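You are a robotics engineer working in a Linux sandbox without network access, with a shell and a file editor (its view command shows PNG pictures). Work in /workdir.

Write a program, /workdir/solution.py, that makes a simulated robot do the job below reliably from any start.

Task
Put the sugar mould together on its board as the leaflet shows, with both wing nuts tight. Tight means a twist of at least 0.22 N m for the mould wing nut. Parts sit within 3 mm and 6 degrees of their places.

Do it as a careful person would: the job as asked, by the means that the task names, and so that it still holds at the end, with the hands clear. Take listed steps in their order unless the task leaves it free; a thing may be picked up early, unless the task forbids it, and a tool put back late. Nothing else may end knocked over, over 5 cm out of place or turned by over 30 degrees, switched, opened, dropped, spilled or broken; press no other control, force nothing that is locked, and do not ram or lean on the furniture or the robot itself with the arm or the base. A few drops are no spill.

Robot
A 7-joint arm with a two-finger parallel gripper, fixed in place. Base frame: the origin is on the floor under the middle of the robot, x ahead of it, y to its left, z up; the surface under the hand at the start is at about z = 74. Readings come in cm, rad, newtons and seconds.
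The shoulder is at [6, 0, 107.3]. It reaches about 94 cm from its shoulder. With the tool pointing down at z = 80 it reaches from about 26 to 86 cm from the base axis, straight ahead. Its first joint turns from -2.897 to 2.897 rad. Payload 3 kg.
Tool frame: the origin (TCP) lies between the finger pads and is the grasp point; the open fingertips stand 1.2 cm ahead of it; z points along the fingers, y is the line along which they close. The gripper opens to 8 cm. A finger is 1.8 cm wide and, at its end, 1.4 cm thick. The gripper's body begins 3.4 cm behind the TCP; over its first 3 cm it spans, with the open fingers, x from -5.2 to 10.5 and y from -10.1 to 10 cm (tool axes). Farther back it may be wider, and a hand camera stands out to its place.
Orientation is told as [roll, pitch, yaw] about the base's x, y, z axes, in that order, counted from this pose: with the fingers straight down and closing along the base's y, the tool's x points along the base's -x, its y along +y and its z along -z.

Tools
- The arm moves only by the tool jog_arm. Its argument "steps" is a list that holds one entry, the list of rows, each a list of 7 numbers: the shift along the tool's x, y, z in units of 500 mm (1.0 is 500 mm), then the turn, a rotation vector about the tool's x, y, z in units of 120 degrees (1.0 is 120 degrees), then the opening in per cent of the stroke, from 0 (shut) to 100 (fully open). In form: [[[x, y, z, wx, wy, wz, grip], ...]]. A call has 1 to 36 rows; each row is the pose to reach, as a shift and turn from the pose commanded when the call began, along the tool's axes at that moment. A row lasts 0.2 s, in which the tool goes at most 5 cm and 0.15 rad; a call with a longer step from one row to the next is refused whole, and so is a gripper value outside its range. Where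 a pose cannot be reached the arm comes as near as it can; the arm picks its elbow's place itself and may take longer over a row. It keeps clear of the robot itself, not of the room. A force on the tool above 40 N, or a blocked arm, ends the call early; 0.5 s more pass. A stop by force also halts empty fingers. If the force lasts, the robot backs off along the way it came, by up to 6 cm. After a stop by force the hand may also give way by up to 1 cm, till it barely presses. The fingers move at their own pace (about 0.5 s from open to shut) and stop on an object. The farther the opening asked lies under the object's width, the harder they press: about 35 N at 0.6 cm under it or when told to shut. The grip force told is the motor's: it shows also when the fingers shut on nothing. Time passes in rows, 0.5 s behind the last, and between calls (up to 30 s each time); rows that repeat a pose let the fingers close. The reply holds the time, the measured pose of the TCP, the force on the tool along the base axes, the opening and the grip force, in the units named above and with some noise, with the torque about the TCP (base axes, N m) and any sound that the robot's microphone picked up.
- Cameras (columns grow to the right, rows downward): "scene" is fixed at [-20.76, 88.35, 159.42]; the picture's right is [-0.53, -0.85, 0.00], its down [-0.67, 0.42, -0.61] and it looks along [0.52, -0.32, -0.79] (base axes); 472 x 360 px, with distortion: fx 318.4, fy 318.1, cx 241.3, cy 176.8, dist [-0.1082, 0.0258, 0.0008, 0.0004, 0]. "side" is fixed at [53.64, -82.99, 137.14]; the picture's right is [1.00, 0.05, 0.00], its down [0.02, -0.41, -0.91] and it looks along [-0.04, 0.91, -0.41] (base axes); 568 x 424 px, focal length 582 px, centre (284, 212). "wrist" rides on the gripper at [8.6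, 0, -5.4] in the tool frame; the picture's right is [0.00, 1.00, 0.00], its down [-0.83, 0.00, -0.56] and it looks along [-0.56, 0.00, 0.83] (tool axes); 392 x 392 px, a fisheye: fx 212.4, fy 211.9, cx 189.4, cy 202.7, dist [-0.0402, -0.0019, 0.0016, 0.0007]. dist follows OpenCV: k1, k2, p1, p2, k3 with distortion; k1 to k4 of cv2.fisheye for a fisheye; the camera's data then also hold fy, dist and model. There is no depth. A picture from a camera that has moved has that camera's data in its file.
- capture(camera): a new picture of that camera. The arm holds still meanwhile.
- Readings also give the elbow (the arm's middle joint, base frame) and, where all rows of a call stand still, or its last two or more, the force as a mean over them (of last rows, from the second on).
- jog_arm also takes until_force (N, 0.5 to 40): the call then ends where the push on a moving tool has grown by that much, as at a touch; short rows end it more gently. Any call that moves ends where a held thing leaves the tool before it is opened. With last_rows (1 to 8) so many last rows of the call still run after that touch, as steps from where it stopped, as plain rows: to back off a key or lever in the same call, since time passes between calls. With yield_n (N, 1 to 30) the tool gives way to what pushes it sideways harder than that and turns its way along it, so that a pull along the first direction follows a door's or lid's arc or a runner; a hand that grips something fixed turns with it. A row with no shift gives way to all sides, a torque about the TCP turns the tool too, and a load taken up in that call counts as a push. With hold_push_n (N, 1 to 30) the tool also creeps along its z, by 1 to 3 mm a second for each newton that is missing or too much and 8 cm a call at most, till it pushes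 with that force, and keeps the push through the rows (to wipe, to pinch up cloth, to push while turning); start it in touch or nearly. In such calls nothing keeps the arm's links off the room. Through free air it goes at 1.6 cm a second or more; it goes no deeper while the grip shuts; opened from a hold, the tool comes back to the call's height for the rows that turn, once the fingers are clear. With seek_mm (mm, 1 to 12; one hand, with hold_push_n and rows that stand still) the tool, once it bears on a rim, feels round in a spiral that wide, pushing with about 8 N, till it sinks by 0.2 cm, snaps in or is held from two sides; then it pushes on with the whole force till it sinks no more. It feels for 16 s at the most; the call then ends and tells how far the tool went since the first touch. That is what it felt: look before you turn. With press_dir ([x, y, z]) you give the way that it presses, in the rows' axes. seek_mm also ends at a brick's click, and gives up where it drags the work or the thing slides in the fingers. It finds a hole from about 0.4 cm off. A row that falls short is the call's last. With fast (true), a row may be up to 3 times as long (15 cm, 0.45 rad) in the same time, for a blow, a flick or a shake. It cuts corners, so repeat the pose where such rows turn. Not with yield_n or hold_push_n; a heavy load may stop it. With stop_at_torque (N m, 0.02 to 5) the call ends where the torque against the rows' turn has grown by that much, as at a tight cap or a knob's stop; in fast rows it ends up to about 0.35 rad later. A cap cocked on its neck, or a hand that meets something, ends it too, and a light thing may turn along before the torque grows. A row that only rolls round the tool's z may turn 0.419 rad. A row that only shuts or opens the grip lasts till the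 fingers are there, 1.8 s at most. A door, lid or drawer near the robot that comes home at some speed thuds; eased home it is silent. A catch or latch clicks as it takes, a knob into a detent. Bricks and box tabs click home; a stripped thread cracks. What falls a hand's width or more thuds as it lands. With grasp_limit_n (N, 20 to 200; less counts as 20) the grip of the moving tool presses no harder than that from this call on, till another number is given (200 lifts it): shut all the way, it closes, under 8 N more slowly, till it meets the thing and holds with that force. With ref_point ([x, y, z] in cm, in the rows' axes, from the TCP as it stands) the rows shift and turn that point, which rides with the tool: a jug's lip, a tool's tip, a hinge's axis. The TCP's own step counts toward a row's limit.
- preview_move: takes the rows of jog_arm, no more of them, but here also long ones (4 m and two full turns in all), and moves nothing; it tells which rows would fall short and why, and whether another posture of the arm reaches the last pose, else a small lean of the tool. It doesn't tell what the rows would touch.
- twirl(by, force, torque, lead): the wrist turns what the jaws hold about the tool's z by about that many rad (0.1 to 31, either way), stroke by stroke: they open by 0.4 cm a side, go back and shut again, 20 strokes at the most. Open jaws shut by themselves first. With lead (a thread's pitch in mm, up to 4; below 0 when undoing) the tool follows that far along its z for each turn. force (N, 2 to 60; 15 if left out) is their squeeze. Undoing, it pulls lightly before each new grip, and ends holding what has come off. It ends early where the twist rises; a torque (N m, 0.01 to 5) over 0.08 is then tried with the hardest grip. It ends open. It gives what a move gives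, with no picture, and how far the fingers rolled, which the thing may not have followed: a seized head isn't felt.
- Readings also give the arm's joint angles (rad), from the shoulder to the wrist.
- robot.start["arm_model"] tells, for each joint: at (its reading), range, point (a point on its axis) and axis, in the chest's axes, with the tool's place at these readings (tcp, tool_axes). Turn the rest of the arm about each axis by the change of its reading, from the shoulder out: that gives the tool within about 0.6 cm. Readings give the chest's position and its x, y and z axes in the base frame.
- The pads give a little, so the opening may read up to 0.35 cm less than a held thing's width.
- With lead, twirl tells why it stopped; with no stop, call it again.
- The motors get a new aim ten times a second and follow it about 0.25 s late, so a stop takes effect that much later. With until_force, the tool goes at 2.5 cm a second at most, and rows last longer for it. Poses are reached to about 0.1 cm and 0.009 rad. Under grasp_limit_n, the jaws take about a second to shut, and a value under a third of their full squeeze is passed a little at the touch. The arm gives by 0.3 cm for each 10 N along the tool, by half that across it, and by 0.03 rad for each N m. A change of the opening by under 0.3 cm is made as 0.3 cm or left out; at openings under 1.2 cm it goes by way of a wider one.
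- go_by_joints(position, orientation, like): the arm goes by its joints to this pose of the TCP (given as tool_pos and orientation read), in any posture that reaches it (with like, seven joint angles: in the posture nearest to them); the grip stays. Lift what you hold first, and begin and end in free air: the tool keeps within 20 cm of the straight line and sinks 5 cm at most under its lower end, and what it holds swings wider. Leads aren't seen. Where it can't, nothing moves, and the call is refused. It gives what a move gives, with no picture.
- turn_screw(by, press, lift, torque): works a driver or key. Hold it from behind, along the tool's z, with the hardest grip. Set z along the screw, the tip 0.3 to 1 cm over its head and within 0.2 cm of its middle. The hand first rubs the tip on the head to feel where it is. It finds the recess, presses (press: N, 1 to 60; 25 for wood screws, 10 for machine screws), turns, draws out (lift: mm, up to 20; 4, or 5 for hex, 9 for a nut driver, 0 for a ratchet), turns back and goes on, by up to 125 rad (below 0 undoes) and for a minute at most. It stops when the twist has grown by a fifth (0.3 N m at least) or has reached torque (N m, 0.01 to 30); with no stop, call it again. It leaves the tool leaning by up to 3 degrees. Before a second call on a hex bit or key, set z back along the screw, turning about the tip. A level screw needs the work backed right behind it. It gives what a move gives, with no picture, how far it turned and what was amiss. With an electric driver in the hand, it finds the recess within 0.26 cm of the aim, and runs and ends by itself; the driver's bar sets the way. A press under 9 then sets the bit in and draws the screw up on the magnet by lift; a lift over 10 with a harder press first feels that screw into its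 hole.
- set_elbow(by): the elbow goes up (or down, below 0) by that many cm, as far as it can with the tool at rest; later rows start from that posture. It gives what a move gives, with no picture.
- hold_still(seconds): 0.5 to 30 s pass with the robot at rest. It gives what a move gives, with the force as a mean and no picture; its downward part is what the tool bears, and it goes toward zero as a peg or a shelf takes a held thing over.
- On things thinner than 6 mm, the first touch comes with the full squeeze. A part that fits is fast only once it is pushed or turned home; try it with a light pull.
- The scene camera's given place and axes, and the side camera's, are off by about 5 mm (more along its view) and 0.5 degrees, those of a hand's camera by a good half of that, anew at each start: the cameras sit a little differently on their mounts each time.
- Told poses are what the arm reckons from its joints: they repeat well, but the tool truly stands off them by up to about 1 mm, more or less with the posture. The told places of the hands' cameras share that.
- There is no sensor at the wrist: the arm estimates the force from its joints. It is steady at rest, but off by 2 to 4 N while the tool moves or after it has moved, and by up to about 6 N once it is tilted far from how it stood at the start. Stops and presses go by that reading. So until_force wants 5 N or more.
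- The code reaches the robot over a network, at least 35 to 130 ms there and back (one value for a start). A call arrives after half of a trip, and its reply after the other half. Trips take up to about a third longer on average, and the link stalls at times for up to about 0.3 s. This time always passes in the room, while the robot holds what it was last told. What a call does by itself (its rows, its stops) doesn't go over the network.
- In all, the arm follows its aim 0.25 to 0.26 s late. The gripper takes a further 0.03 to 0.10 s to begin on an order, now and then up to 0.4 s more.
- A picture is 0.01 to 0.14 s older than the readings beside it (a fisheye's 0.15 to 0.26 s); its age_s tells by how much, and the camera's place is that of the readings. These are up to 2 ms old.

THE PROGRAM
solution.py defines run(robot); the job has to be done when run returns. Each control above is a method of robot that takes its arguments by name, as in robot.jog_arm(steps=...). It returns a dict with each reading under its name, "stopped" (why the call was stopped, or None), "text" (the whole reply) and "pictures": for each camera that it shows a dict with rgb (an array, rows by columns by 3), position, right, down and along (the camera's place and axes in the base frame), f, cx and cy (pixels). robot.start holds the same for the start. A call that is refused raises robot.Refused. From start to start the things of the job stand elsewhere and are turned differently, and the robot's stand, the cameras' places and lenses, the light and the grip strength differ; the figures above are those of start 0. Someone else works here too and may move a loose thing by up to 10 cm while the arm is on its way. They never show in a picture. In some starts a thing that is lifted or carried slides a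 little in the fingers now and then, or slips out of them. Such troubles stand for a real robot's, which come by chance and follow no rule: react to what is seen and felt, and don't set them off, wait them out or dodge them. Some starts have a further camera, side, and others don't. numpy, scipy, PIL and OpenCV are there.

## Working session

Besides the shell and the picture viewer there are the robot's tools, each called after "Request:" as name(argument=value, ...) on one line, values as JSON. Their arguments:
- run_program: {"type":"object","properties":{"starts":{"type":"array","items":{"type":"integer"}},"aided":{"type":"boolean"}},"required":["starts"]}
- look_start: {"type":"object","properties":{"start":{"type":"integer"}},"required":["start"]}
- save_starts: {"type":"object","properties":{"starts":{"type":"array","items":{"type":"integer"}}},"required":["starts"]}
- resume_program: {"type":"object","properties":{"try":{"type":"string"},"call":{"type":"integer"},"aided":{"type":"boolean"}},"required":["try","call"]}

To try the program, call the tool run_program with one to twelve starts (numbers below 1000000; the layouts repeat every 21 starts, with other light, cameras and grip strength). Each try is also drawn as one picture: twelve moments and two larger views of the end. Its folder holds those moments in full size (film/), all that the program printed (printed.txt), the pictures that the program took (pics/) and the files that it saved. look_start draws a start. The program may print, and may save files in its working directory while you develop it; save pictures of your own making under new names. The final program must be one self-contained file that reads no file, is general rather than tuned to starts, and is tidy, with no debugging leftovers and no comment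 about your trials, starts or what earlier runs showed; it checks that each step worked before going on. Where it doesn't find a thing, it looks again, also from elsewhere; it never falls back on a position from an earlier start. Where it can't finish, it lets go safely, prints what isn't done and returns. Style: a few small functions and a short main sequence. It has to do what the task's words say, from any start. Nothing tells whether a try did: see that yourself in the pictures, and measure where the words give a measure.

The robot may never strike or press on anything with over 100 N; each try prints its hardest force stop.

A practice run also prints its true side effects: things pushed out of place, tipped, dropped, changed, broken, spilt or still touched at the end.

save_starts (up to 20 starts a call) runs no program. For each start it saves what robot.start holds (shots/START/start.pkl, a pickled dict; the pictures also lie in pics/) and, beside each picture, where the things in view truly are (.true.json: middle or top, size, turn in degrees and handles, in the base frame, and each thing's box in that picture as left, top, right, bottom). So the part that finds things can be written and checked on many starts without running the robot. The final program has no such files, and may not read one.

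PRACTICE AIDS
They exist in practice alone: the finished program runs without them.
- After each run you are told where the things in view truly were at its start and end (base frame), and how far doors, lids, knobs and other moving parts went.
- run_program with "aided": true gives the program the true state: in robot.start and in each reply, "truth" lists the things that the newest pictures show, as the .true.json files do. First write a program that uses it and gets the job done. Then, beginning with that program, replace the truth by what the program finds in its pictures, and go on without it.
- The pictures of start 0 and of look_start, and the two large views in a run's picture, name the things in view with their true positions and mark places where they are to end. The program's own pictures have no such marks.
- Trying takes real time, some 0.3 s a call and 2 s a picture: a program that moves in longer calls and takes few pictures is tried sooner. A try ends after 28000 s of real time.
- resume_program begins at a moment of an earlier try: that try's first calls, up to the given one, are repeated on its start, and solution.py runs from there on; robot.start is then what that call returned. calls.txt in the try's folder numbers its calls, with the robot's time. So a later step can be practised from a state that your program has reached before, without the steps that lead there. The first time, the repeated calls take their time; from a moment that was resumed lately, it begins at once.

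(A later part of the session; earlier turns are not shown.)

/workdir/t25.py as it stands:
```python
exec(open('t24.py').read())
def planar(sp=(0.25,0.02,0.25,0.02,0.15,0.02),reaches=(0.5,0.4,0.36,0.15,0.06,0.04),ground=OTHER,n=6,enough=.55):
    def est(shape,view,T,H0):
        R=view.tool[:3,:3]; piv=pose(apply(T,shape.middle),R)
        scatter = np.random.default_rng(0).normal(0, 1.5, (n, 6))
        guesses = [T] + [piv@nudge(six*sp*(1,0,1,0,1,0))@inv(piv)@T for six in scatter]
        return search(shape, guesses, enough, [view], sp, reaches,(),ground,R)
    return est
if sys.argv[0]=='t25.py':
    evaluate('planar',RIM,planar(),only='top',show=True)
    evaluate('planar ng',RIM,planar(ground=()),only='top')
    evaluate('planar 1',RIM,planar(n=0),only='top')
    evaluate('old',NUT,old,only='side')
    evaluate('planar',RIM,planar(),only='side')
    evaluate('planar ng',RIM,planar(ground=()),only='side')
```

```bash
cd /workdir; cat src/p6_bench.py src/p7_job.py src/dev.py src/xr.py src/xn.py
```

```text
# ---------------------------------------------------------------- what is known of the table

def off_board(chart):
    return (abs(chart.x) > 17.5) | (abs(chart.y) > 11)


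class Bench:
    def __init__(self):
        self.board = None                   # its pose
        self.seated = []                    # parts in the mould, in the board's frame
        self.loose = []                     # parts on the table
        self.others = np.empty((0, 3))      # points on the leaflet, the racks and the peg stand
        self.spots = np.empty((0, 3))       # points on the bare table, away from its edges
        self.doubted = []                   # places at which a close look did not find a part
        self.surveys = 0

    def mould(self):
        return functools.reduce(lambda shape, p: shape.joined(p.kind.shape, p.pose), self.seated, BOARD)

    def obstacles(self, *but):
        mould = np.vstack([BOARD.cloud, STUDS.cloud] + [p.cloud for p in self.seated])
        return np.vstack([apply(self.board, mould), self.others, ROBOT_FOOT] + [p.cloud for p in self.loose if p not in but])

    def way_off(self, point):
        """The shift that leads from this point past the nearer end of the board; none if it lies beside the board."""
        x, y, _ = apply(inv(self.board), point)
        return self.board[:3, 0] * np.sign(x) * (22 - abs(x)) * (abs(x) < 17 and abs(y) < 10.5)

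    def free_spots(self, count):
        """Some spots, apart from each other, with room around them and in easy reach."""
        edges = ConvexHull(self.spots[:, :2]).equations
        inland = -(self.spots[:, :2] @ edges[:, :2].T + edges[:, 2]).max(1)
        gaps = np.minimum(cKDTree(self.obstacles()[:, :2]).query(self.spots[:, :2])[0], inland + 4)
        merit, spots = gaps.clip(0, 11) - 0.2 * abs(norm(self.spots[:, :2] - SHOULDER[:2], axis=1) - 55), []
        for _ in range(count):
            spots.append(self.spots[merit.argmax()])
            merit[norm(self.spots - spots[-1], axis=1) < 12] -= 100
        return spots

    def places_at(self, spot, part, rests):
        """The poses in which the part has room to rest at this spot."""
        shape, obstacles, table = part.kind.shape, self.obstacles(part), cKDTree(self.spots[:, :2])
        poses = [flat(*spot[:2], bearing(spot) + n * PI / 4, self.board[2, 3]) @ shape.resting(rest)
                 for rest in rests for n in range(8)]
        return [T for T in poses if table.query(apply(T, shape.corners)[:, :2])[0].max() < 2.5
                and shape.distance(apply(inv(T), obstacles)).min() > 2]

    def places(self, part):
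        """Sets of poses in which the part can be laid down anew.

        A nut goes on a clamp bar: on the table it would roll till one wing tip is out of reach. A wooden part that has
        fallen over is stood on its end; a thin one needs the notch of an empty seat to keep it up.
        """
        kind, bars = part.kind, [self.board @ p.pose for p in self.seated if p.kind is BARS]
        if kind is NUTS and bars:
            rests = [NUT.resting(roll @ turn("z", PI * (part.pose[2, 1] < 0))) for roll in ROLLS[1:]]
            yield [bar @ flat(x, 0, yaw, BAR.high[2]) @ rest
                   for bar, x, yaw, rest in itertools.product(bars, both(4.9), both(PI / 2), rests)]
            return
        if kind.thin and top_side(part):
            rests = [kind.shape.resting(turn("yz", a)) for a in itertools.product(both(PI / 2), (0, PI))]
            for seat in self.vacant(kind):
                yield [self.board @ seat @ shift(x) @ rest for x in both(kind.shape.high[0] - 1.4) for rest in rests]
            return
        level = turn("z", -np.arctan2(part.pose[1, 2], part.pose[0, 2])) @ part.pose
        rests = [level] if kind.round else [turn("y", a) for a in both(PI / 2)] if top_side(part) else [shift()]
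        for spot in self.free_spots(4):
            yield self.places_at(spot, part, rests)

    def claim(self, kind, seat):
        """Takes a loose part that lies in this seat already off the list. Gives it, in the board's frame, or None."""
        for part in self.loose:
            off = inv(self.board @ seat) @ part.pose
            along = 1 if kind.round else abs(off[0, 0]) if kind.turns == 2 else off[0, 0]
            if part.kind is kind and norm(off[:2, 3]) < 0.3 and off[2, 3] < kind.stops[-1] + 0.3 and min(along, off[2, 2]) > 0.99:
                self.loose.remove(part)
                return Part(kind, seat @ flat(0, 0, heading_of(off), off[2, 3]) if kind is NUTS else seat)

    def vacant(self, kind):
        return kind.seats[sum(p.kind is kind for p in self.seated):]

    def sightings(self, chart, kind, fallen):
        """Where loose parts of this kind may be: (credit, pose, askew). Fallen ones may lie any way up, and on things."""
        count, in_rack, table = len(self.vacant(kind)), 0.2 * kind.thin, chart.free & off_board(chart)
        for score, T in sight_parts(chart, table, kind, kind.rests[0], in_rack, count + 2):
            yield 0.25 + score / 2, T, False
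        yield from [(0.5, T, False) for p in self.loose if p.kind is kind and p.pose[2, 3] > TABLE + 5 for T in p.settlings()]
        if fallen:
            alike = np.vstack([p.cloud for p in self.seated if p.kind.colour == kind.colour] + [np.full(3, 999)])
            free = chart.free & (cKDTree(alike[:, :2]).query(np.dstack([chart.x, chart.y]), distance_upper_bound=1)[0] > 0.7)
            for rest, level in itertools.product(kind.rests, (0, 1.2, DECK, 5.2, 6.6)[:3 + 2 * bool(self.seated)]):
                for score, T in sight_parts(chart, free if level >= DECK else table, kind, rest, level, count + 1):
                    yield 0.15 * (level == 0) + score / 2, T, level > 0
            yield from [(0.2, self.board @ raised(kind.seats[-count], h), False) for h in {0, kind.stops[-1]}]

    def candidates(self, chart, kind, lost):
        """The sightings that a fit bears out, as (merit, part). A lost part has likely not turned much."""
        fallen, mould = bool(lost) and lost.kind is kind, [(self.mould(), self.board)]
        for credit, T, askew in self.sightings(chart, kind, fallen):
            T, share = pin_down(kind, T, chart.views, mould * fallen, askew)
            if share > 0.3 and hue(Part(kind, T), near(chart.views, T), mould * fallen) > 0.3:
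                yield share + credit - (0.01 * norm(gap(lost.pose, T)[3:]) if fallen else 0), Part(kind, T)

    def take_stock(self, views, lost=None):
        """Finds the loose parts and whatever else stands on the table. lost is a part, as last seen, that may have fallen."""
        chart = Chart(views, self.board, (-66, 66), (-23, 40))
        leaflet = find_leaflet(chart)
        on_leaflet = apply(inv(leaflet), chart.cells(0))
        chart.free = (abs(on_leaflet[..., 0]) > 22) | (on_leaflet[..., 1] < -1)
        found = [c for kind in KINDS if self.vacant(kind) for c in self.candidates(chart, kind, lost)]
        fixed, self.loose = [Part(p.kind, self.board @ p.pose) for p in self.seated], []
        for _, part in sorted(found, key=lambda c: -c[0]):
            if sum(p.kind is part.kind for p in self.loose) < len(self.vacant(part.kind)):
                self.loose += [part] * (not any(part.overlaps(p) for p in fixed + self.loose))
        pale = chart.paint(["pale", "deck"], 1.4) * chart.free * off_board(chart) * (chart.y > -20)
        racks = chart.cells(1.4)[::3, ::3][ndimage.binary_opening(pale > 0.5, iterations=2)[::3, ::3]]
        stand = chart.match(pale, PEG_STAND, shift(), 1)[0][1]
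        bare = ndimage.binary_closing(chart.paint(["table"], 0)[::5, ::5] > 0.5, iterations=3)
        self.spots = chart.cells(0)[::5, ::5][ndimage.binary_erosion(bare, iterations=4)]
        self.others = np.vstack([apply(leaflet, LEAFLET.cloud), racks, apply(stand, PEG_STAND.cloud)])


# ---------------------------------------------------------------- getting about

class Mishap(Exception):
    """A step did not work out."""


def clearance(arm, postures, obstacles):
    """How far the hand and its load keep from things in these postures."""
    tools, points, _ = arm.joints.forward(postures)
    opening, load = round(max(arm.opening, arm.grip), 1), arm.held
    space = min(min(room(T, opening, obstacles, wrist, TABLE + 3)) for T, wrist in zip(tools, points[:, 5]))
    for T in tools @ load.pose if load else []:
        close = obstacles[norm(obstacles - T[:3, 3], axis=1) < 20]
        space = min(space, load.kind.shape.distance(apply(inv(T), close)).min(initial=9),
                    apply(T, load.kind.shape.corners)[:, 2].min() - TABLE - 3)
    return space


def travel(arm, goal, obstacles=np.empty((0, 3))):
    """Brings the tool to the goal: up, across by the joints, and down, by the lowest way that is clear."""
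    ways = []
    for height in TABLE + np.array([12, 16, 21, 27, 34, 42, 50]):
        start, end = lifted(arm.tool, height), lifted(goal, height)
        (first,), margin_first = arm.joints.inverse([start], [arm.q])
        (last,), margin_last = arm.joints.inverse([end])
        postures = np.linspace(first, last, int((abs(last - first) * (3, 3, 3, 2, 1, 1, 1)).max() / 0.12) + 2)
        space = min(clearance(arm, postures, obstacles), 2.5) - 10 * (min(margin_first, margin_last) < 0.05)
        ways.append((space, start, postures, end))
        if space == 2.5:
            break
    _, start, postures, end = max(ways, key=lambda w: w[0])
    arm.move(start)
    if arm.reply["stopped"] or not (arm.swing(postures, end) and arm.move(goal, goal)):
        raise Mishap("the arm was stopped on its way")


def camera_at(place, heading, pitch):
    """The tool pose that puts the wrist camera at this place, drawn into easy reach."""
    out = place[:2] - SHOULDER[:2]
    spot = SHOULDER[:2] + unit(out) * np.clip(norm(out), 30, 68)
    return flat(*spot, heading, place[2]) @ turn("y", -pitch) @ FINGERS_DOWN @ shift(-8.6, 0, 5.4)


# ---------------------------------------------------------------- looking round

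def sight_board(views, rejected):
    """The likeliest place of the board in the views, with its y axis pointing away from the robot."""
    chart = Chart(views, flat(*SHOULDER[:2]), (-81, 81), (-81, 81), 0.6)
    wood = chart.paint(["deck", "pale", "brown"], DECK) - chart.paint(["table"], DECK)
    for _, T in chart.match(wood, BOARD, shift(), 8, rim=3):
        if 30 < norm(T[:2, 3] - SHOULDER[:2]) < 75 and all(norm(T[:3, 3] - U[:3, 3]) > 8 for U in rejected):
            return T if T[:2, 1] @ (T[:2, 3] - SHOULDER[:2]) > 0 else T @ turn("z", PI)
    raise Mishap("the board was not found")


def find_board(arm):
    """Finds the board and, from pictures taken all round it, how the wrist camera truly sits on the hand."""
    pictures, rejected = arm.robot.start["pictures"], []
    overviews = [View(pictures["scene"]), View(pictures["wrist"], arm.opening)]
    for _ in range(5):
        board = sight_board(overviews, rejected)
        travel(arm, camera_at(board[:3, 3] + (0, 0, 40), bearing(board[:3, 3]), -0.35))
        overviews.append(arm.look())
        board = sight_board(overviews, rejected)
        board, share = fit(BOARD, board, overviews[-1:], (1, 1, 0.5, 0.01, 0.01, 0.05), (2, 1, 0.5, 0.2), ground=["table"])
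        if share < 0.45:
            rejected.append(board)
            continue
        views = []
        for x, heading, pitch in ((0, -1.57, 0), (9, 0, 0), (0, 0, 0.55), (-9, 0, 0), (0, 1.57, 0), (0, 3, 0), (0, 3, 0.45)):
            spot = apply(board, (x, 0, 18))
            travel(arm, flat(*spot[:2], bearing(spot) + heading, spot[2]) @ turn("y", pitch) @ FINGERS_DOWN)
            views.append(arm.look())
        board = flat(*board[:2, 3], heading_of(board))
        board, share = fit(BOARD, board, views, (1, 1, 0.1, 0.002, 0.002, 0.05), (2, 1, 0.5, 0.3, 0.15, 0.06, 0.06),
                           ground=["table"], mount_spread=(0.3, 0.3, 0.3, 0.01, 0.01, 0.01))
        if share > 0.8:
            arm.mount = views[0].mount
            return board
    raise Mishap("the board was not found")


def follow_board(bench, views):
    """Finds the board again if it has been shifted."""
    for guess in (lambda: bench.board, lambda: sight_board(views, [])):
        T = flat(*guess()[:2, 3], heading_of(guess()), bench.board[2, 3])
        T, share = fit(bench.mould(), T, near(views, T), (1, 1, 0, 0, 0, 0.05), (1.0, 0.5, 0.2, 0.08), ground=["table"])
        if share > 0.45:
            bench.board = T if norm(gap(bench.board, T) * (1, 1, 1, 0, 0, 15)) > 0.2 else bench.board
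            return


def survey(arm, bench, lost=None):
    """Looks the whole table over from above, each time from other places, and from close by where a part was lost."""
    aside, views = (0, 7, -7)[bench.surveys % 3], []
    stations = [(x + aside, 18, 34, 0) for x in range(-46, 47, 23)] + [(x + aside, -10, 31, -0.26) for x in range(46, -47, -23)]
    if lost:
        x, y, _ = apply(inv(bench.board), lost.pose[:3, 3])
        stations = [(x + dx, min(y + dy, 12), 24, -0.15) for dx, dy in ((-8, -5), (0, 3), (8, -5))] + stations
    lowest = max([p.cloud[:, 2].max() for p in bench.loose], default=TABLE) - TABLE + 14
    arm.grip, bench.surveys = 8.0, bench.surveys + 1
    for x, y, z, pitch in stations:
        place = apply(bench.board, (x, y, max(z, lowest)))
        with contextlib.suppress(Mishap):
            travel(arm, camera_at(place, heading_of(bench.board) + PI / 2, pitch), bench.obstacles())
        views.append(arm.look())
    follow_board(bench, views)
    bench.take_stock(views, lost)
    trace("stock", bench, lost)


# ======== development hooks (not part of the final program)
import pickle, time, builtins
_out = open("log.txt", "w") if __name__ != "solution" else None
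def print(*a):
    builtins.print(*a, file=_out, flush=True)
    if str(a[0]).startswith("Not done"): builtins.print(*a)
np.set_printoptions(precision=2, suppress=True, linewidth=200)
LOG = dict(pics=[], fits=[], calls=-1)
_look = Arm.look
def _dev_look(self):
    robot = self.robot
    class R:
        def capture(s, **k): s.r = robot.capture(**k); return s.r
    self.robot = r = R()
    try: v = _look(self)
    finally: self.robot = robot
    LOG['calls'] = LOG.get('calls', 0) + 1
    v.index = len(LOG["pics"]); truth = r.r.get("truth"); pic = r.r["pictures"]["wrist"]
    pic.update(tool=self.tool, width=self.opening, name="", mount=self.mount, truth=truth, t=self.reply["time_s"], q=self.q)
    LOG["pics"].append({k: x for k, x in pic.items() if k != "rgb"}); return v
Arm.look = _dev_look
import warnings; warnings.simplefilter("ignore")
def six(T): return np.r_[T[:3, 3], Rotation.from_matrix(T[:3, :3]).as_euler("xyz")]
def dump():
    pickle.dump(LOG["pics"], open("pics.pkl", "wb")); pickle.dump({k: v for k, v in LOG.items() if k != "pics"}, open("log.pkl", "wb"))
_fit = fit
SHAPES = dict(BOARD=BOARD, RAIL=RAIL, BLOCK=BLOCK, SLAT=SLAT, COMB=COMB, BAR=BAR, PEG=PEG, NUT=NUT, LEAFLET=LEAFLET)
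def fit(shape, T, views, *a, **k):
    U, share = _fit(shape, T, views, *a, **k)
    if len(views) == 1 and hasattr(views[0], "index"):
        by = sys._getframe(1).f_code.co_name; by = sys._getframe(2).f_code.co_name.replace("sight_closely", "approach") if by == "search" else by
        name = ([n for n, s in SHAPES.items() if s is shape] + ["MOULD"])[0]
        LOG["fits"].append(dict(name=name, pic=views[0].index, T0=T, T=U, share=share, by=by))
        g = gap(T, U); print("    #%d %s %s %.2f" % (views[0].index, by, name, share), g[:3], np.round(g[3:] * 1000).astype(int))
    return U, share
import sys
_note = Arm.note
def _dev_note(self, reply):
    ok = _note(self, reply); LOG["calls"] = LOG.get("calls", 0) + 1
    extra = [l for l in reply["text"].split("\n") if ":" not in l or l.split(":")[0] not in ("time_s", "tool_pos", "orientation", "contact_force", "moment", "gripper_width", "finger_force", "joint angles", "elbow", "chest position", "chest axes", "joints allow a turn about the tool's z of")]
    extra = [l[:200] for l in extra if l.strip() and not l.startswith(('mean force', 'stopped in', 'stops so far', 'taken'))]
    if not ok or extra: print("    !! t=%.1f" % reply["time_s"], str(reply['stopped'])[:70], extra, reply["contact_force"], reply["gripper_width"])
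    return ok
Arm.note = _dev_note
_init = Arm.__init__
def _dev_init(self, robot):
    class R:
        def __getattr__(s, k): return getattr(robot, k)
        def go_by_joints(s, **k):
            try: return robot.go_by_joints(**k)
            except robot.Refused as e: print("    NOTE refused", str(e)[:150], np.array(k["position"]), np.array(k["like"])); raise
    _init(self, R())
Arm.__init__ = _dev_init
def keep(arm, bench):
    ix = lambda L: [(KINDS.index(p.kind), p.pose) for p in L]
    LOG.setdefault("states", []).append(dict(t=arm.reply["time_s"], mount=arm.mount, bias=arm.bias, grip=arm.grip, board=bench.board, others=bench.others, spots=bench.spots, loose=ix(bench.loose), seated=ix(bench.seated))); dump()
def restore(robot, run, at=None):
    import glob
    states = [S for f in glob.glob("/workdir/runs/%s*/log.pkl" % run) for S in pickle.load(open(f, "rb")).get("states", [])]
    at = at or robot.start["time_s"]; S = min(states, key=lambda S: abs(S["t"] - at)); assert abs(S["t"] - at) < .5
    arm = Arm(robot)
    arm.mount, arm.bias, arm.grip = S["mount"], S["bias"], S["grip"]; arm.note(robot.start); LOG['calls'] = 0
    bench = Bench(); bench.board = S["board"]; bench.others, bench.spots = S["others"], S["spots"]
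    bench.loose, bench.seated = ([Part(KINDS[k], T) for k, T in S[n]] for n in ("loose", "seated"))
    return arm, bench
def trace(what, *a):
    if what == "plan":
        arm, bench, kind, grip, direct = a; keep(arm, bench)
        print(kind.name, "cost %.1f" % grip.cost, "t", arm.reply["time_s"], "direct" if direct else "RELAY" if grip.width else "SLIDE", "w", grip.width, grip.opening, grip.hold[:3, 3], grip.hold[:3, 2], "call", LOG["calls"])
    elif what == "mishap":
        arm, e = a; print("MISHAP", e, arm.reply["time_s"], arm.tool[:3, 3], arm.opening, "call", LOG["calls"]); arm.look()
    elif what == "stock":
        bench, lost = a
        for p in bench.loose:
            if lost and p.kind is lost.kind: print("    stock", p.kind.name, apply(inv(bench.board) @ p.pose, p.kind.shape.middle), "up", p.pose[2, :3])
    else: print("   ", what, *[x * (1, 1, 1, 1e3, 1e3, 1e3) if np.shape(x) == (6,) else "%.2f" % x if np.ndim(x) == 0 else x for x in a])


_run = run
def run(robot):
    try:
        if robot.start["time_s"] < 1: return _run(robot)
        arm, bench = restore(robot, RESUME)
        try: assemble(arm, bench)
        except Mishap as e: builtins.print("NOT DONE", e)
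    finally: dump()
RESUME = "049_start102"


def run(robot):
    try:
        arm, bench = restore(robot, RESUME, 1421.5)
        seat, grip = fetch(arm, bench, NUTS, bench.vacant(NUTS)[0]); held = arm.held
        travel(arm, bench.board @ raised(seat, 4) @ inv(held.pose), bench.obstacles())
        seen = line_up(arm, bench, seat, 2.0); H = held.pose; home = arm.tool
        builtins.print("H", apply(H, (0, 0, 1.65)), H[:3, 2], arm.opening)
        way = unit(np.cross(arm.tool[:3, 1], (0, 0, 1))); side = np.cross((0, 0, 1), way)
        for a, b in OFFS:
            goal = shift(*a * way + b * side) @ home
            arm.settle(raised(goal, -0.3), H[:3, 3])
            ok = arm.move(raised(arm.tool, -1.5), step=0.08, until_force=7); d = (arm.tool @ H - seen)[:3, 3]; f = arm.reply["contact_force"]; z = arm.tool[2, 3]
            ok2 = arm.move(raised(arm.tool, 0.9), step=0.08, until_force=7)
            builtins.print(a, b, "down", not ok, "%.2f %.2f %.2f" % (d @ way, d @ side, d[2] - 0.8), f, "pull", not ok2, "%.2f" % (arm.tool[2, 3] - z), arm.reply["contact_force"], arm.opening, str(arm.reply["stopped"])[:18])
            if not ok2: break
            arm.move(raised(arm.tool, home[2, 3] - arm.tool[2, 3])); check_hold(arm); builtins.print("   slid", gap(H, held.pose))
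        arm.set_grip(5.6); arm.held = None; arm.look()
    finally: dump()
RESUME = "054_start123"
OFFS = [(0.6, 0), (0.45, 0), (0.35, 0), (0.25, 0), (0.17, 0), (0.1, 0), (0, 0), (-0.1, 0), (-0.2, 0)]
```

```bash
cd /workdir; cat src/p2_fit.py src/p3_find.py; cat sm.py
```

```text
# ---------------------------------------------------------------- pictures and fitting

# log(red / green), log(green / blue) and log(brightness), each counted from the table's
TINTS = {"table": (0, 0, 0), "brown": (0.41, -0.04, -0.15), "rust": (0.72, 0.09, 0.15), "red": (1.03, -0.11, 0.35),
         "beech": (0.44, 0.2, 0.65), "yellow": (0.42, 0.56, 0.5), "deck": (0.34, 0.02, 0.45), "pale": (0.22, -0.06, 0.8)}
GROUND = ("table", "deck", "pale")
WRIST_CAMERA = shift(8.62, 0, -5.41) @ turn("xz", (-0.597, PI / 2))       # as it is told, in the tool frame


class View:
    """One picture with its camera. The wrist camera's needs the jaws' opening; mount corrects its told pose."""

    def __init__(self, picture, opening=None, mount=np.eye(4)):
        self.rgb = picture["rgb"].astype(np.float32)
        self.told = pose(picture["position"], np.c_[picture["right"], picture["down"], picture["along"]])
        self.focal = np.array([picture["f"], picture.get("fy", picture["f"])])
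        self.centre = np.array([picture["cx"], picture["cy"]])
        self.dist = np.r_[picture.get("dist", []), np.zeros(5)]
        self.fisheye = picture.get("model") == "fisheye"
        self.tool, self.mount = self.told @ inv(WRIST_CAMERA), mount
        self.hand = None if opening is None else Shape(hand_pieces(opening)[:7], step=50)

    @property
    def camera(self):
        return self.told @ self.mount

    def pixels(self, seen):
        """Pixel positions of points given in the camera's axes."""
        k, r = self.dist, np.hypot(seen[..., 0], seen[..., 1]) + 1e-9
        if self.fisheye:
            a = np.arctan2(r, seen[..., 2])
            bent = a * (1 + np.polyval([k[3], k[2], k[1], k[0], 0], a * a))
        else:
            a = np.minimum(r / np.maximum(seen[..., 2], 1e-3), 1.5)
            bent = a * (1 + np.polyval([k[4], k[1], k[0], 0], a * a))
        return self.centre + self.focal * seen[..., :2] * (bent / r)[..., None]

    def project(self, points):
        return self.pixels(apply(inv(self.camera), points))

    @staticmethod
    def sample(px, image, how=cv2.INTER_LINEAR):
        return cv2.remap(image, px.astype(np.float32), None, how)

    def colours(self):
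        """For each of the known colours, a picture of how likely each pixel is to have it."""
        red, green, blue = np.log(cv2.GaussianBlur(self.rgb, (0, 0), 0.7) + 6).transpose(2, 0, 1)
        tint = np.dstack([red - green, green - blue, (red + green + blue) / 3])
        lit = tint[(tint[..., 2] > 3) & (tint[..., 1] > 0)]
        tint -= np.median(lit[lit[:, 0] < np.percentile(lit[:, 0], 5) + 0.08], axis=0)
        odds = {name: 1 / (1 + (((tint - t) / (0.07, 0.06, 0.5)) ** 2).sum(2)) ** 4 for name, t in TINTS.items()}
        total = sum(odds.values())
        return {name: (o / total).astype(np.float32) for name, o in odds.items()}

    def shows(self, points):
        """Which points (base frame) lie inside the picture and not behind the gripper."""
        px = self.project(points)
        inside = ((px > 4) & (px < np.array(self.rgb.shape[1::-1]) - 5)).all(1)
        if self.fisheye:
            inside &= norm(px - self.centre, axis=1) < 0.93 * self.focal[0]
        if self.hand:
            to_tool = inv(self.tool)
            inside &= ~self.hand.hides(apply(to_tool, self.camera[:3, 3]), apply(to_tool, points))
        return inside


def in_sight(view, points, others):
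    """Which of the points the view shows, in front of the others: (shape, pose)."""
    clear = view.shows(points)
    for other, U in others:
        clear &= ~other.hides(apply(inv(U), view.camera[:3, 3]), apply(inv(U), points))
    return clear


def hue(part, views, others=()):
    """How much of the part's colour the views show where it is thought to be."""
    core = apply(part.pose, part.kind.shape.core)
    odds = [v.sample(v.project(core[None]), v.colours[part.kind.colour])[0][in_sight(v, core, others)] for v in views]
    return sum(map(np.sum, odds)) / max(sum(map(len, odds)), 1)


def outline(view, shape, T, others=(), outer=False):
    """Indices of the shape's edge points that the view shows, if the shape lies at T. outer: its silhouette only."""
    eye = apply(inv(T), view.camera[:3, 3])
    sight = unit(eye - shape.points)
    a, b = (sight * shape.face_a).sum(1), (sight * shape.face_b).sum(1)
    crease = ((shape.face_a * shape.face_b).sum(1) < 0.6) & (a > 0)
    index = np.flatnonzero((a * b < 0) | (crease & (not outer)))
    lifted = shape.points[index] + 0.02 * (shape.face_a[index] + shape.face_b[index])
    return index[in_sight(view, apply(T, lifted), others) & ~shape.hides(eye, lifted - 50 * outer * sight[index])]


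def find_edges(view, shape, T, index, reach, ground=()):
    """Looks across each edge, within reach (cm), for the sharpest change of colour or for where the ground begins.

    Gives the edge points, the picture's normals there, the pixels found and the contrast.
    """
    points = shape.points[index]
    px = view.project(apply(T, points))
    along = unit(view.project(apply(T, points + 0.02 * shape.tangents[index])) - px)
    across = along[:, ::-1] * [1, -1]
    outward = view.project(apply(T, points + 0.02 * (shape.face_a + shape.face_b)[index])) - px
    across[(across * outward).sum(1) < 0] *= -1
    span = np.clip(reach * view.focal[0] / norm(apply(T, points) - view.camera[:3, 3], axis=1), 1.6, 20)
    steps = np.arange(-np.ceil(span.max()) - 2, np.ceil(span.max()) + 2.1, 0.5)
    ray = px[:, None] + steps[:, None] * across[:, None]
    image = sum(view.colours[colour] for colour in ground) if ground else view.rgb
    profile = sum(view.sample(ray + s * along[:, None], image, cv2.INTER_CUBIC) for s in (-0.8, 0, 0.8)) / 3
    slope = ndimage.gaussian_filter1d(profile, 1.2, axis=1, order=1) * 2
    if ground:
        slope = slope * (slope > 0.1)
    else:
        slope = np.sqrt((slope ** 2).sum(2) + 3 * ((slope - slope.mean(2, keepdims=True)) ** 2).sum(2))
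        slope /= profile.mean((1, 2))[:, None] + 15
    peak = (slope >= np.roll(slope, 1, 1)) & (slope > np.roll(slope, -1, 1)) & (abs(steps) <= span[:, None])
    merit = np.sqrt(slope) * peak * np.exp(-0.7 * (steps / span[:, None]) ** 2)
    best, rows = merit.argmax(1).clip(1, len(steps) - 2), np.arange(len(px))
    left, top, right = (slope[rows, best + d] for d in (-1, 0, 1))
    offset = steps[best] + 0.25 * ((left - right) / (left - 2 * top + right - 1e-9)).clip(-1, 1)
    contrast = top * (merit.max(1) > 0)
    pairs = cKDTree(px).query_pairs(6, output_type="ndarray")
    i, j = np.r_[pairs, pairs[:, ::-1]].T
    apart = abs(((px[j] - px[i]) * across[i]).sum(1))
    contrast[i[(apart > 0.5) & (apart < 2.2) & (abs((along[i] * along[j]).sum(1)) > 0.97)]] *= 0.2
    return points, across, px + offset[:, None] * across, contrast


def fit(shape, T, views, spread, reaches=(0.3, 0.15, 0.06), others=(), ground=(), axes=None, mount_spread=(0,) * 6):
    """Moves the shape from pose T till its edges lie on those in the views. Gives the pose and the share that do.

    spread is how far each of the six freedoms may be off, in the shape's own axes or in the given ones. With
    ground, the longer reaches look for the silhouette against these colours. With mount_spread the views' camera
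    mount is fitted too.
    """
    spread, state, mounts = np.r_[spread, mount_spread], np.zeros(12), [view.mount for view in views]
    free, pivot = np.flatnonzero(spread), T if axes is None else pose(apply(T, shape.middle), axes)
    rest = inv(pivot) @ T

    def misses(state):
        placed, moved = pivot @ nudge(state[:6]) @ rest, nudge(state[6:])
        return np.concatenate([((view.pixels(apply(inv(view.told @ mount @ moved) @ placed, p)) - px) * n).sum(1)
                               for view, mount, (p, n, px, _) in found])

    for reach in reaches:
        placed, found, against = pivot @ nudge(state[:6]) @ rest, [], ground if reach > 0.35 else ()
        for view, mount in zip(views, mounts):
            index = outline(view, shape, placed, others, bool(against))
            if len(index) > 5:
                found.append((view, mount, find_edges(view, shape, placed, index, reach, against)))
        if not found:
            return T, 0.0
        contrast = np.concatenate([edges[3] for _, _, edges in found])
        trust = np.clip(contrast / 0.25, 0, 1) ** 2
        for _ in range(4):
            miss = misses(state)
            J = np.array([misses(state + 1e-4 * np.eye(12)[k]) - miss for k in free]).T / 1e-4
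            scale = max(0.3, 4 * reach, 1.2 * np.median(abs(miss[trust >= min(0.1, trust.max())])))
            weight = trust / (1 + (miss / (1.5 * scale)) ** 2) ** 2 / (3 * scale) ** 2
            H = J.T @ (J * weight[:, None]) + np.diag(spread[free] ** -2.0)
            state[free] -= np.linalg.solve(H, J.T @ (weight * miss) + state[free] / spread[free] ** 2)
        for view, mount in zip(views, mounts):
            view.mount = mount @ nudge(state[6:])
    return pivot @ nudge(state[:6]) @ rest, np.mean((abs(misses(state)) < 0.7) & (contrast > 0.05))


def search(shape, guesses, enough, *options):
    """Fits from one guess after the other till a share is enough. A later fit has to be clearly better to count."""
    T, share = fit(shape, guesses[0], *options)
    for guess in guesses[1:]:
        if share < enough:
            T, share = max((T, share), fit(shape, guess, *options), key=lambda f: f[1] + 0.05 * (f[0] is T))
    return T, share


# ---------------------------------------------------------------- finding things

class Chart:
    """A map of a patch of the table, seen from above; xs and ys are its limits in the given frame."""

    def __init__(self, views, frame, xs, ys, cell=0.2):
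        self.views, self.frame, self.cell = views, frame, cell
        self.x, self.y = np.meshgrid(*[low + cell * np.arange(5 * round((high - low) / cell / 5)) for low, high in (xs, ys)])
        self.free = np.ones(self.x.shape, bool)         # the cells where things are to be looked for

    def cells(self, height):
        return apply(self.frame, np.dstack([self.x, self.y, np.full_like(self.x, height)]))

    def paint(self, colours, height):
        """How well the views agree that each cell has one of these colours at this height. Steep views count most."""
        coarse, agree, weights = self.cells(height)[2::5, 2::5], 0, 1e-4
        for view in self.views:
            seen = ndimage.minimum_filter(view.shows(coarse.reshape(-1, 3)).reshape(coarse.shape[:2]), 3)
            steep = unit(view.camera[:3, 3] - coarse)[..., 2].clip(0)
            px, weight = (cv2.resize(a.astype(np.float32), None, fx=5, fy=5) for a in (view.project(coarse), seen * steep ** 6))
            agree = agree + weight * np.log1p(6 * view.sample(px, sum(view.colours[c] for c in colours)))
            weights = weights + weight
        return np.expm1(agree / weights) / 6

    def match(self, painted, shape, rest, count, rim=1.3):
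        """The places where the resting shape's outline best fits the paint, as (score, pose)."""
        reach = int((norm(shape.corners, axis=1).max() + rim) / self.cell) + 1
        spots = np.dstack(np.meshgrid(*[np.arange(-reach, reach + 1) * self.cell] * 2, 0.0))
        inside = shape.hides(apply(inv(rest), (0, 0, 1e4)), apply(inv(rest), spots.reshape(-1, 3)))
        inside = inside.reshape(spots.shape[:2])
        away = ndimage.distance_transform_edt(~inside) * self.cell
        around = (away > 0.25) & (away < rim)
        stencil = (inside / inside.sum() - around / around.sum()).astype(np.float32)
        best, yaws = np.full_like(painted, -1), np.zeros_like(painted)
        for yaw in np.arange(0, 2 * PI, 2.5 / reach):
            turning = cv2.getRotationMatrix2D((reach, reach), -np.degrees(yaw), 1)
            score = cv2.filter2D(painted, -1, cv2.warpAffine(stencil, turning, stencil.shape))
            yaws[score > best], best = yaw, np.maximum(best, score)
        peaks = np.argwhere(best == ndimage.maximum_filter(best, int(3 / self.cell)))
        peaks = sorted(map(tuple, peaks), key=lambda p: -best[p])[:count]
        return [(best[p], self.frame @ flat(self.x[p], self.y[p], yaws[p], 0) @ rest) for p in peaks]


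def near(views, T, radius=30):
    return [v for v in views if norm(v.camera[:2, 3] - T[:2, 3]) < radius] or views


def pin_down(kind, T, views, others, askew):
    """Fits a part that was coarsely sighted at T, also turned end for end. Gives (pose, share)."""
    slack, axes = ((0.7, 0.7, 0.7, 0.15 if kind.round else 0.03, 0.15, 0.15), None) if askew else (kind.slack, LEVEL)
    turned = [] if kind.turns == 2 and T[2, 2] > 0.9 else [spun(T, PI, kind.shape.middle)]
    fits = [fit(kind.shape, U, near(views, T), slack, (1.0, 0.5, 0.2, 0.08), others, GROUND, axes) for U in [T] + turned]
    return max(fits, key=lambda f: f[1])


def find_leaflet(chart):
    """The leaflet, by its lower edge behind the board."""
    paper = chart.paint(["pale", "deck"], 0.2) * (chart.y > 12) * (abs(chart.x) < 45)
    T = chart.match(paper, LEAFLET_FOOT, shift(), 1, rim=2.5)[0][1]
    if T[:3, 1] @ chart.frame[:3, 1] < 0:
        T = T @ turn("z", PI)
    T = T @ shift(0, -1.0, 0.2) @ turn("x", PI / 3)
    return fit(LEAFLET, T, chart.views, (1, 0.5, 0.5, 0.05, 0.03, 0.03), (1.5, 0.8, 0.4, 0.15), ground=["table"])[0]


def sight_parts(chart, free, kind, rest, level, count):
    """The places where parts of this kind may lie, turned like rest, on a top at this level: (score, pose)."""
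    rest = kind.shape.resting(rest)
    top = min(apply(rest, kind.shape.corners)[:, 2].max(), 0.9 if kind.round else 9)
    painted = chart.paint([kind.colour], level + top) * free
    return [(score, raised(T, level)) for score, T in chart.match(painted, kind.shape, rest, count) if score > 0.25]
"sm.py RUN: trouble summary of the tries"
import sys,glob,re
for d in sorted(glob.glob('/workdir/runs/%s*'%sys.argv[1])):
    try: L=open(d+'/log.txt').read().split('\n')
    except: continue
    out=[]; cur=''; felt={}; slid=0
    for i,l in enumerate(L):
        l=re.sub(r'\s+',' ',l).replace('[ ','[').replace(' ]',']')
        if "None ['stops so far" in l: continue
        l=re.sub(r"\['stops so far[^']*'\]",'',l)
        if ' cost ' in l:
            cur=l.split(' cost')[0].split()[-1]
            if 'RELAY' in l: felt['relay-'+cur]=felt.get('relay-'+cur,0)+1
        if l.startswith(' felt'): felt[cur]=felt.get(cur,0)+1
        m=re.match(r' seat .* ([\d.]+)$',l)
        if 'MISHAP' in l or 'SLIDE' in l or (' stock' in l and not re.search(r'up \[-?0\. -?0\. 1\. ?\]|0.99 0.1|0.99 -0.1',l)) or 'set False' in l or 'NOTE' in l or (m and float(m[1])<.55) or ('!!' in l and not re.search('changed by as much|it sank and|twist|torque grew|left the tool|None',l)): out.append('   %d %s: %s'%(i+1,cur,l[:170]))
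    print(d.split('/')[-1],felt); print(*out[:14],sep='\n') if out else 0
    p=open(d+'/printed.txt').read().strip()
    if p: print('   PRINTED',p[-300:])
```

```bash
cd /workdir; ls runs | tail -15; cat runs/055*/printed.txt | cut -c1-200 | head -30; cat runs/056*/printed.txt | cut -c1-200 | head -30; cat t28.py
```

```text
052_start113
052_start114
053_start114
054_start115
054_start116
054_start117
054_start118
054_start119
054_start120
054_start121
054_start122
054_start123
054_start124
055_start123
056_start123
Traceback (most recent call last):
  File "solution.py", line 1609, in run
    arm, bench = restore(robot, RESUME)
                 ~~~~~~~^^^^^^^^^^^^^^^
  File "solution.py", line 1588, in restore
    S = min(states, key=lambda S: abs(S["t"] - robot.start["time_s"])); assert abs(S["t"] - robot.start["time_s"]) < .5
                                                                               ^^^^^^^^^^^^^^^^^^^^^^^^^^^^^^^^^^^^^^^^
AssertionError
H [ 0.16 -0.05  0.26] [ 0.61  0.32 -0.73] 3.96
0.6 0 down True 0.63 -0.09 -0.00 [0.4, 1.1, -0.8] pull False 0.89 [-0.2, 1.6, -4.7] 3.96 None
   slid [ 0.07  0.3  -0.01  0.28 -0.05  0.04]
0.45 0 down True 0.55 -0.07 -0.01 [0.3, 0.4, -1.3] pull False 0.86 [0.3, 0.7, -5.0] 3.96 None
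   slid [ 0.06  0.35  0.01  0.31 -0.04  0.04]
0.35 0 down True 0.39 -0.03 -0.05 [-0.5, 1.3, -0.8] pull False 0.90 [-0.7, 0.6, -4.4] 3.96 None
   slid [-0.42  0.19 -0.32  0.19 -0.11 -0.02]
0.25 0 down True 0.29 -0.06 -0.03 [0.1, 2.1, -0.2] pull False 0.84 [-0.6, 1.8, -4.3] 3.96 None
   slid [-0.43  0.16 -0.33  0.15 -0.11 -0.02]
0.17 0 down True 0.25 -0.05 -0.15 [0.3, 1.1, -0.4] pull False 0.86 [-0.2, 1.1, -3.9] 3.96 None
   slid [-0.43  0.16 -0.32  0.14 -0.11 -0.01]
0.1 0 down True 0.19 -0.03 -0.20 [-0.4, 0.8, -0.6] pull False 0.88 [-0.2, 0.7, -4.4] 3.96 None
   slid [-0.44  0.16 -0.31  0.13 -0.11 -0.01]
0 0 down True 0.08 -0.05 -0.09 [-0.5, 1.7, -0.2] pull False 0.84 [-0.5, 1.7, -3.4] 3.93 None
   slid [-0.4   0.29 -0.3   0.13 -0.13 -0.01]
-0.1 0 down True -0.01 -0.09 -0.09 [0.7, 0.0, -1.2] pull False 0.90 [0.3, 0.4, -4.5] 3.93 None
   slid [-0.37  0.4  -0.29  0.15 -0.14  0.  ]
-0.2 0 down True -0.13 -0.05 -0.05 [-0.9, 0.3, -0.2] pull False 0.87 [-0.2, 0.9, -4.7] 3.93 None
   slid [-0.37  0.51 -0.27  0.2  -0.15  0.04]
exec(open('t25.py').read())
W=((0.75,0.27),(1.91,0.92),(2.1,1.62),(1.9,2.19),(1.3,2.19),(0.75,1.15))
NEW=Shape([lathe((.84, 0), (.84, 1.17))]+[np.array([(s * x, y, z) for x, z in W for y in both(.175)]) for s in (-1, 1)],[(0,0,1.17,.41)],step=.15)
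if sys.argv[0]=='t28.py':
    evaluate('planar',NEW,planar(),only='top',show=True)
    evaluate('planar ng',NEW,planar(ground=()),only='top')
    evaluate('planar 1',NEW,planar(n=0),only='top')
    evaluate('old',NEW,old,only='top')
    evaluate('old',NEW,old,only='side')
    evaluate('planar',NEW,planar(),only='side')
    evaluate('planar ng',NEW,planar(ground=()),only='side')
```

```bash
cd /workdir; cat t25.py | head -60
```

```text
exec(open('t24.py').read())
def planar(sp=(0.25,0.02,0.25,0.02,0.15,0.02),reaches=(0.5,0.4,0.36,0.15,0.06,0.04),ground=OTHER,n=6,enough=.55):
    def est(shape,view,T,H0):
        R=view.tool[:3,:3]; piv=pose(apply(T,shape.middle),R)
        scatter = np.random.default_rng(0).normal(0, 1.5, (n, 6))
        guesses = [T] + [piv@nudge(six*sp*(1,0,1,0,1,0))@inv(piv)@T for six in scatter]
        return search(shape, guesses, enough, [view], sp, reaches,(),ground,R)
    return est
if sys.argv[0]=='t25.py':
    evaluate('planar',RIM,planar(),only='top',show=True)
    evaluate('planar ng',RIM,planar(ground=()),only='top')
    evaluate('planar 1',RIM,planar(n=0),only='top')
    evaluate('old',NUT,old,only='side')
    evaluate('planar',RIM,planar(),only='side')
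    evaluate('planar ng',RIM,planar(ground=()),only='side')
```

```bash
cd /workdir; for r in 054_start116 054_start117 054_start118; do grep -n -A45 "^wing nut cost.*direct" runs/$r/log.txt | grep -v "#" | cut -c1-220 | head -24; done
```

```text
304:wing nut cost 0.3 t 886.9 direct w 4.1 5.6 [-0.04  0.89  1.81] [ 0.16 -0.76 -0.62] call 562
306-    reached [ 0.02  0.01 -0.05] [-3.0, -1.1, 0.5]
314-    down 0.15 [ 0.09 -0.    0.15 -2.11 -4.57 -5.09]
315-    !! t=936.2 stopped in row 2: it sank and bears again, or is held from two sides;  ['the tool went since the first touch: [-0.08, -0.02, -0.17]'] [-0.8, -1.4, 0.0] 3.92
318-    felt -0.04 [  0.03  -0.1   -0.04 -52.49  -1.66   0.09]
321-    nut 0.80 0.53
324-    nut 0.73 0.69
327-    nut 0.66 0.70
330-    nut 0.59 0.71
333-    nut 0.53 0.74
336-    nut 0.48 0.75
339-    nut 0.39 0.67
342-    nut 0.34 0.68
345-    nut 0.27 0.78
348-    nut 0.22 0.71
--
371:wing nut cost 0.3 t 1181.2 direct w 4.1 5.6 [-0.05  0.44  1.44] [-0.16 -0.76 -0.62] call 694
373-    reached [-0.02 -0.03 -0.  ] [-0.7, -0.2, 1.7]
401-    down 0.02 [ 0.04  0.    0.02  0.63 -1.81  2.49]
404-    nut 0.78 0.54
407-    nut 0.74 0.66
410-    nut 0.66 0.70
413-    nut 0.60 0.60
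416-    nut 0.54 0.64
352:wing nut cost 0.5 t 1281.4 direct w 4.1 5.6 [-0.03  1.01  1.77] [ 0.13 -0.84 -0.53] call 839
354-    reached [-0.   -0.01 -0.01] [0.7, -2.0, 2.0]
368-    down -0.02 [-0.02 -0.   -0.02  5.12  0.92 -0.99]
373-    nut 0.77 0.46
378-    nut 0.63 0.42
383-    nut 0.58 0.45
388-    nut 0.50 0.44
393-    nut 0.44 0.45
--
448:wing nut cost 0.3 t 1611.2 direct w 4.1 5.6 [-0.21 -0.01  2.5 ] [ 0.24  0.07 -0.97] call 1027
455-    reached [0.09 0.02 0.01] [-0.9, 0.2, -0.3]
469-    down 0.01 [-0.02 -0.01  0.01  2.31  6.41 -1.41]
474-    nut 0.72 0.42
479-    nut 0.63 0.49
484-    nut 0.55 0.39
489-    nut 0.48 0.37
343:wing nut cost 0.3 t 1194.7 direct w 4.1 5.6 [-0.04  0.89  1.8 ] [ 0.16 -0.76 -0.62] call 753
345-    reached [ 0.01  0.01 -0.03] [0.4, 0.9, -0.5]
356-    down 0.17 [ 0.01 -0.03  0.17 -0.35 -4.63 -7.68]
357-    !! t=1244.8 stopped in row 2: it sank and bears again, or is held from two sides;  ['the tool went since the first touch: [-0.03, -0.04, -0.16]'] [1.5, 1.5, 0.1] 3.91
360-    felt -0.03 [  0.01  -0.14  -0.03 -43.83 -13.2   -5.72]
363-    nut 0.69 0.55
368-    nut 0.69 0.43
373-    nut 0.63 0.42
378-    nut 0.55 0.46
383-    nut 0.49 0.38
388-    nut 0.44 0.46
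--
433:wing nut cost 0.3 t 1438.0 direct w 4.1 5.6 [-0.04  0.92  1.83] [ 0.16 -0.76 -0.62] call 871
435-    reached [ 0.01  0.03 -0.03] [-0.6, -0.7, -1.8]
446-    down -0.08 [-0.08  0.06 -0.08 -5.06 -0.08  0.12]
451-    nut 0.76 0.44
456-    nut 0.63 0.45
461-    nut 0.56 0.40
466-    nut 0.51 0.48
471-    nut 0.43 0.38
476-    nut 0.36 0.42
```

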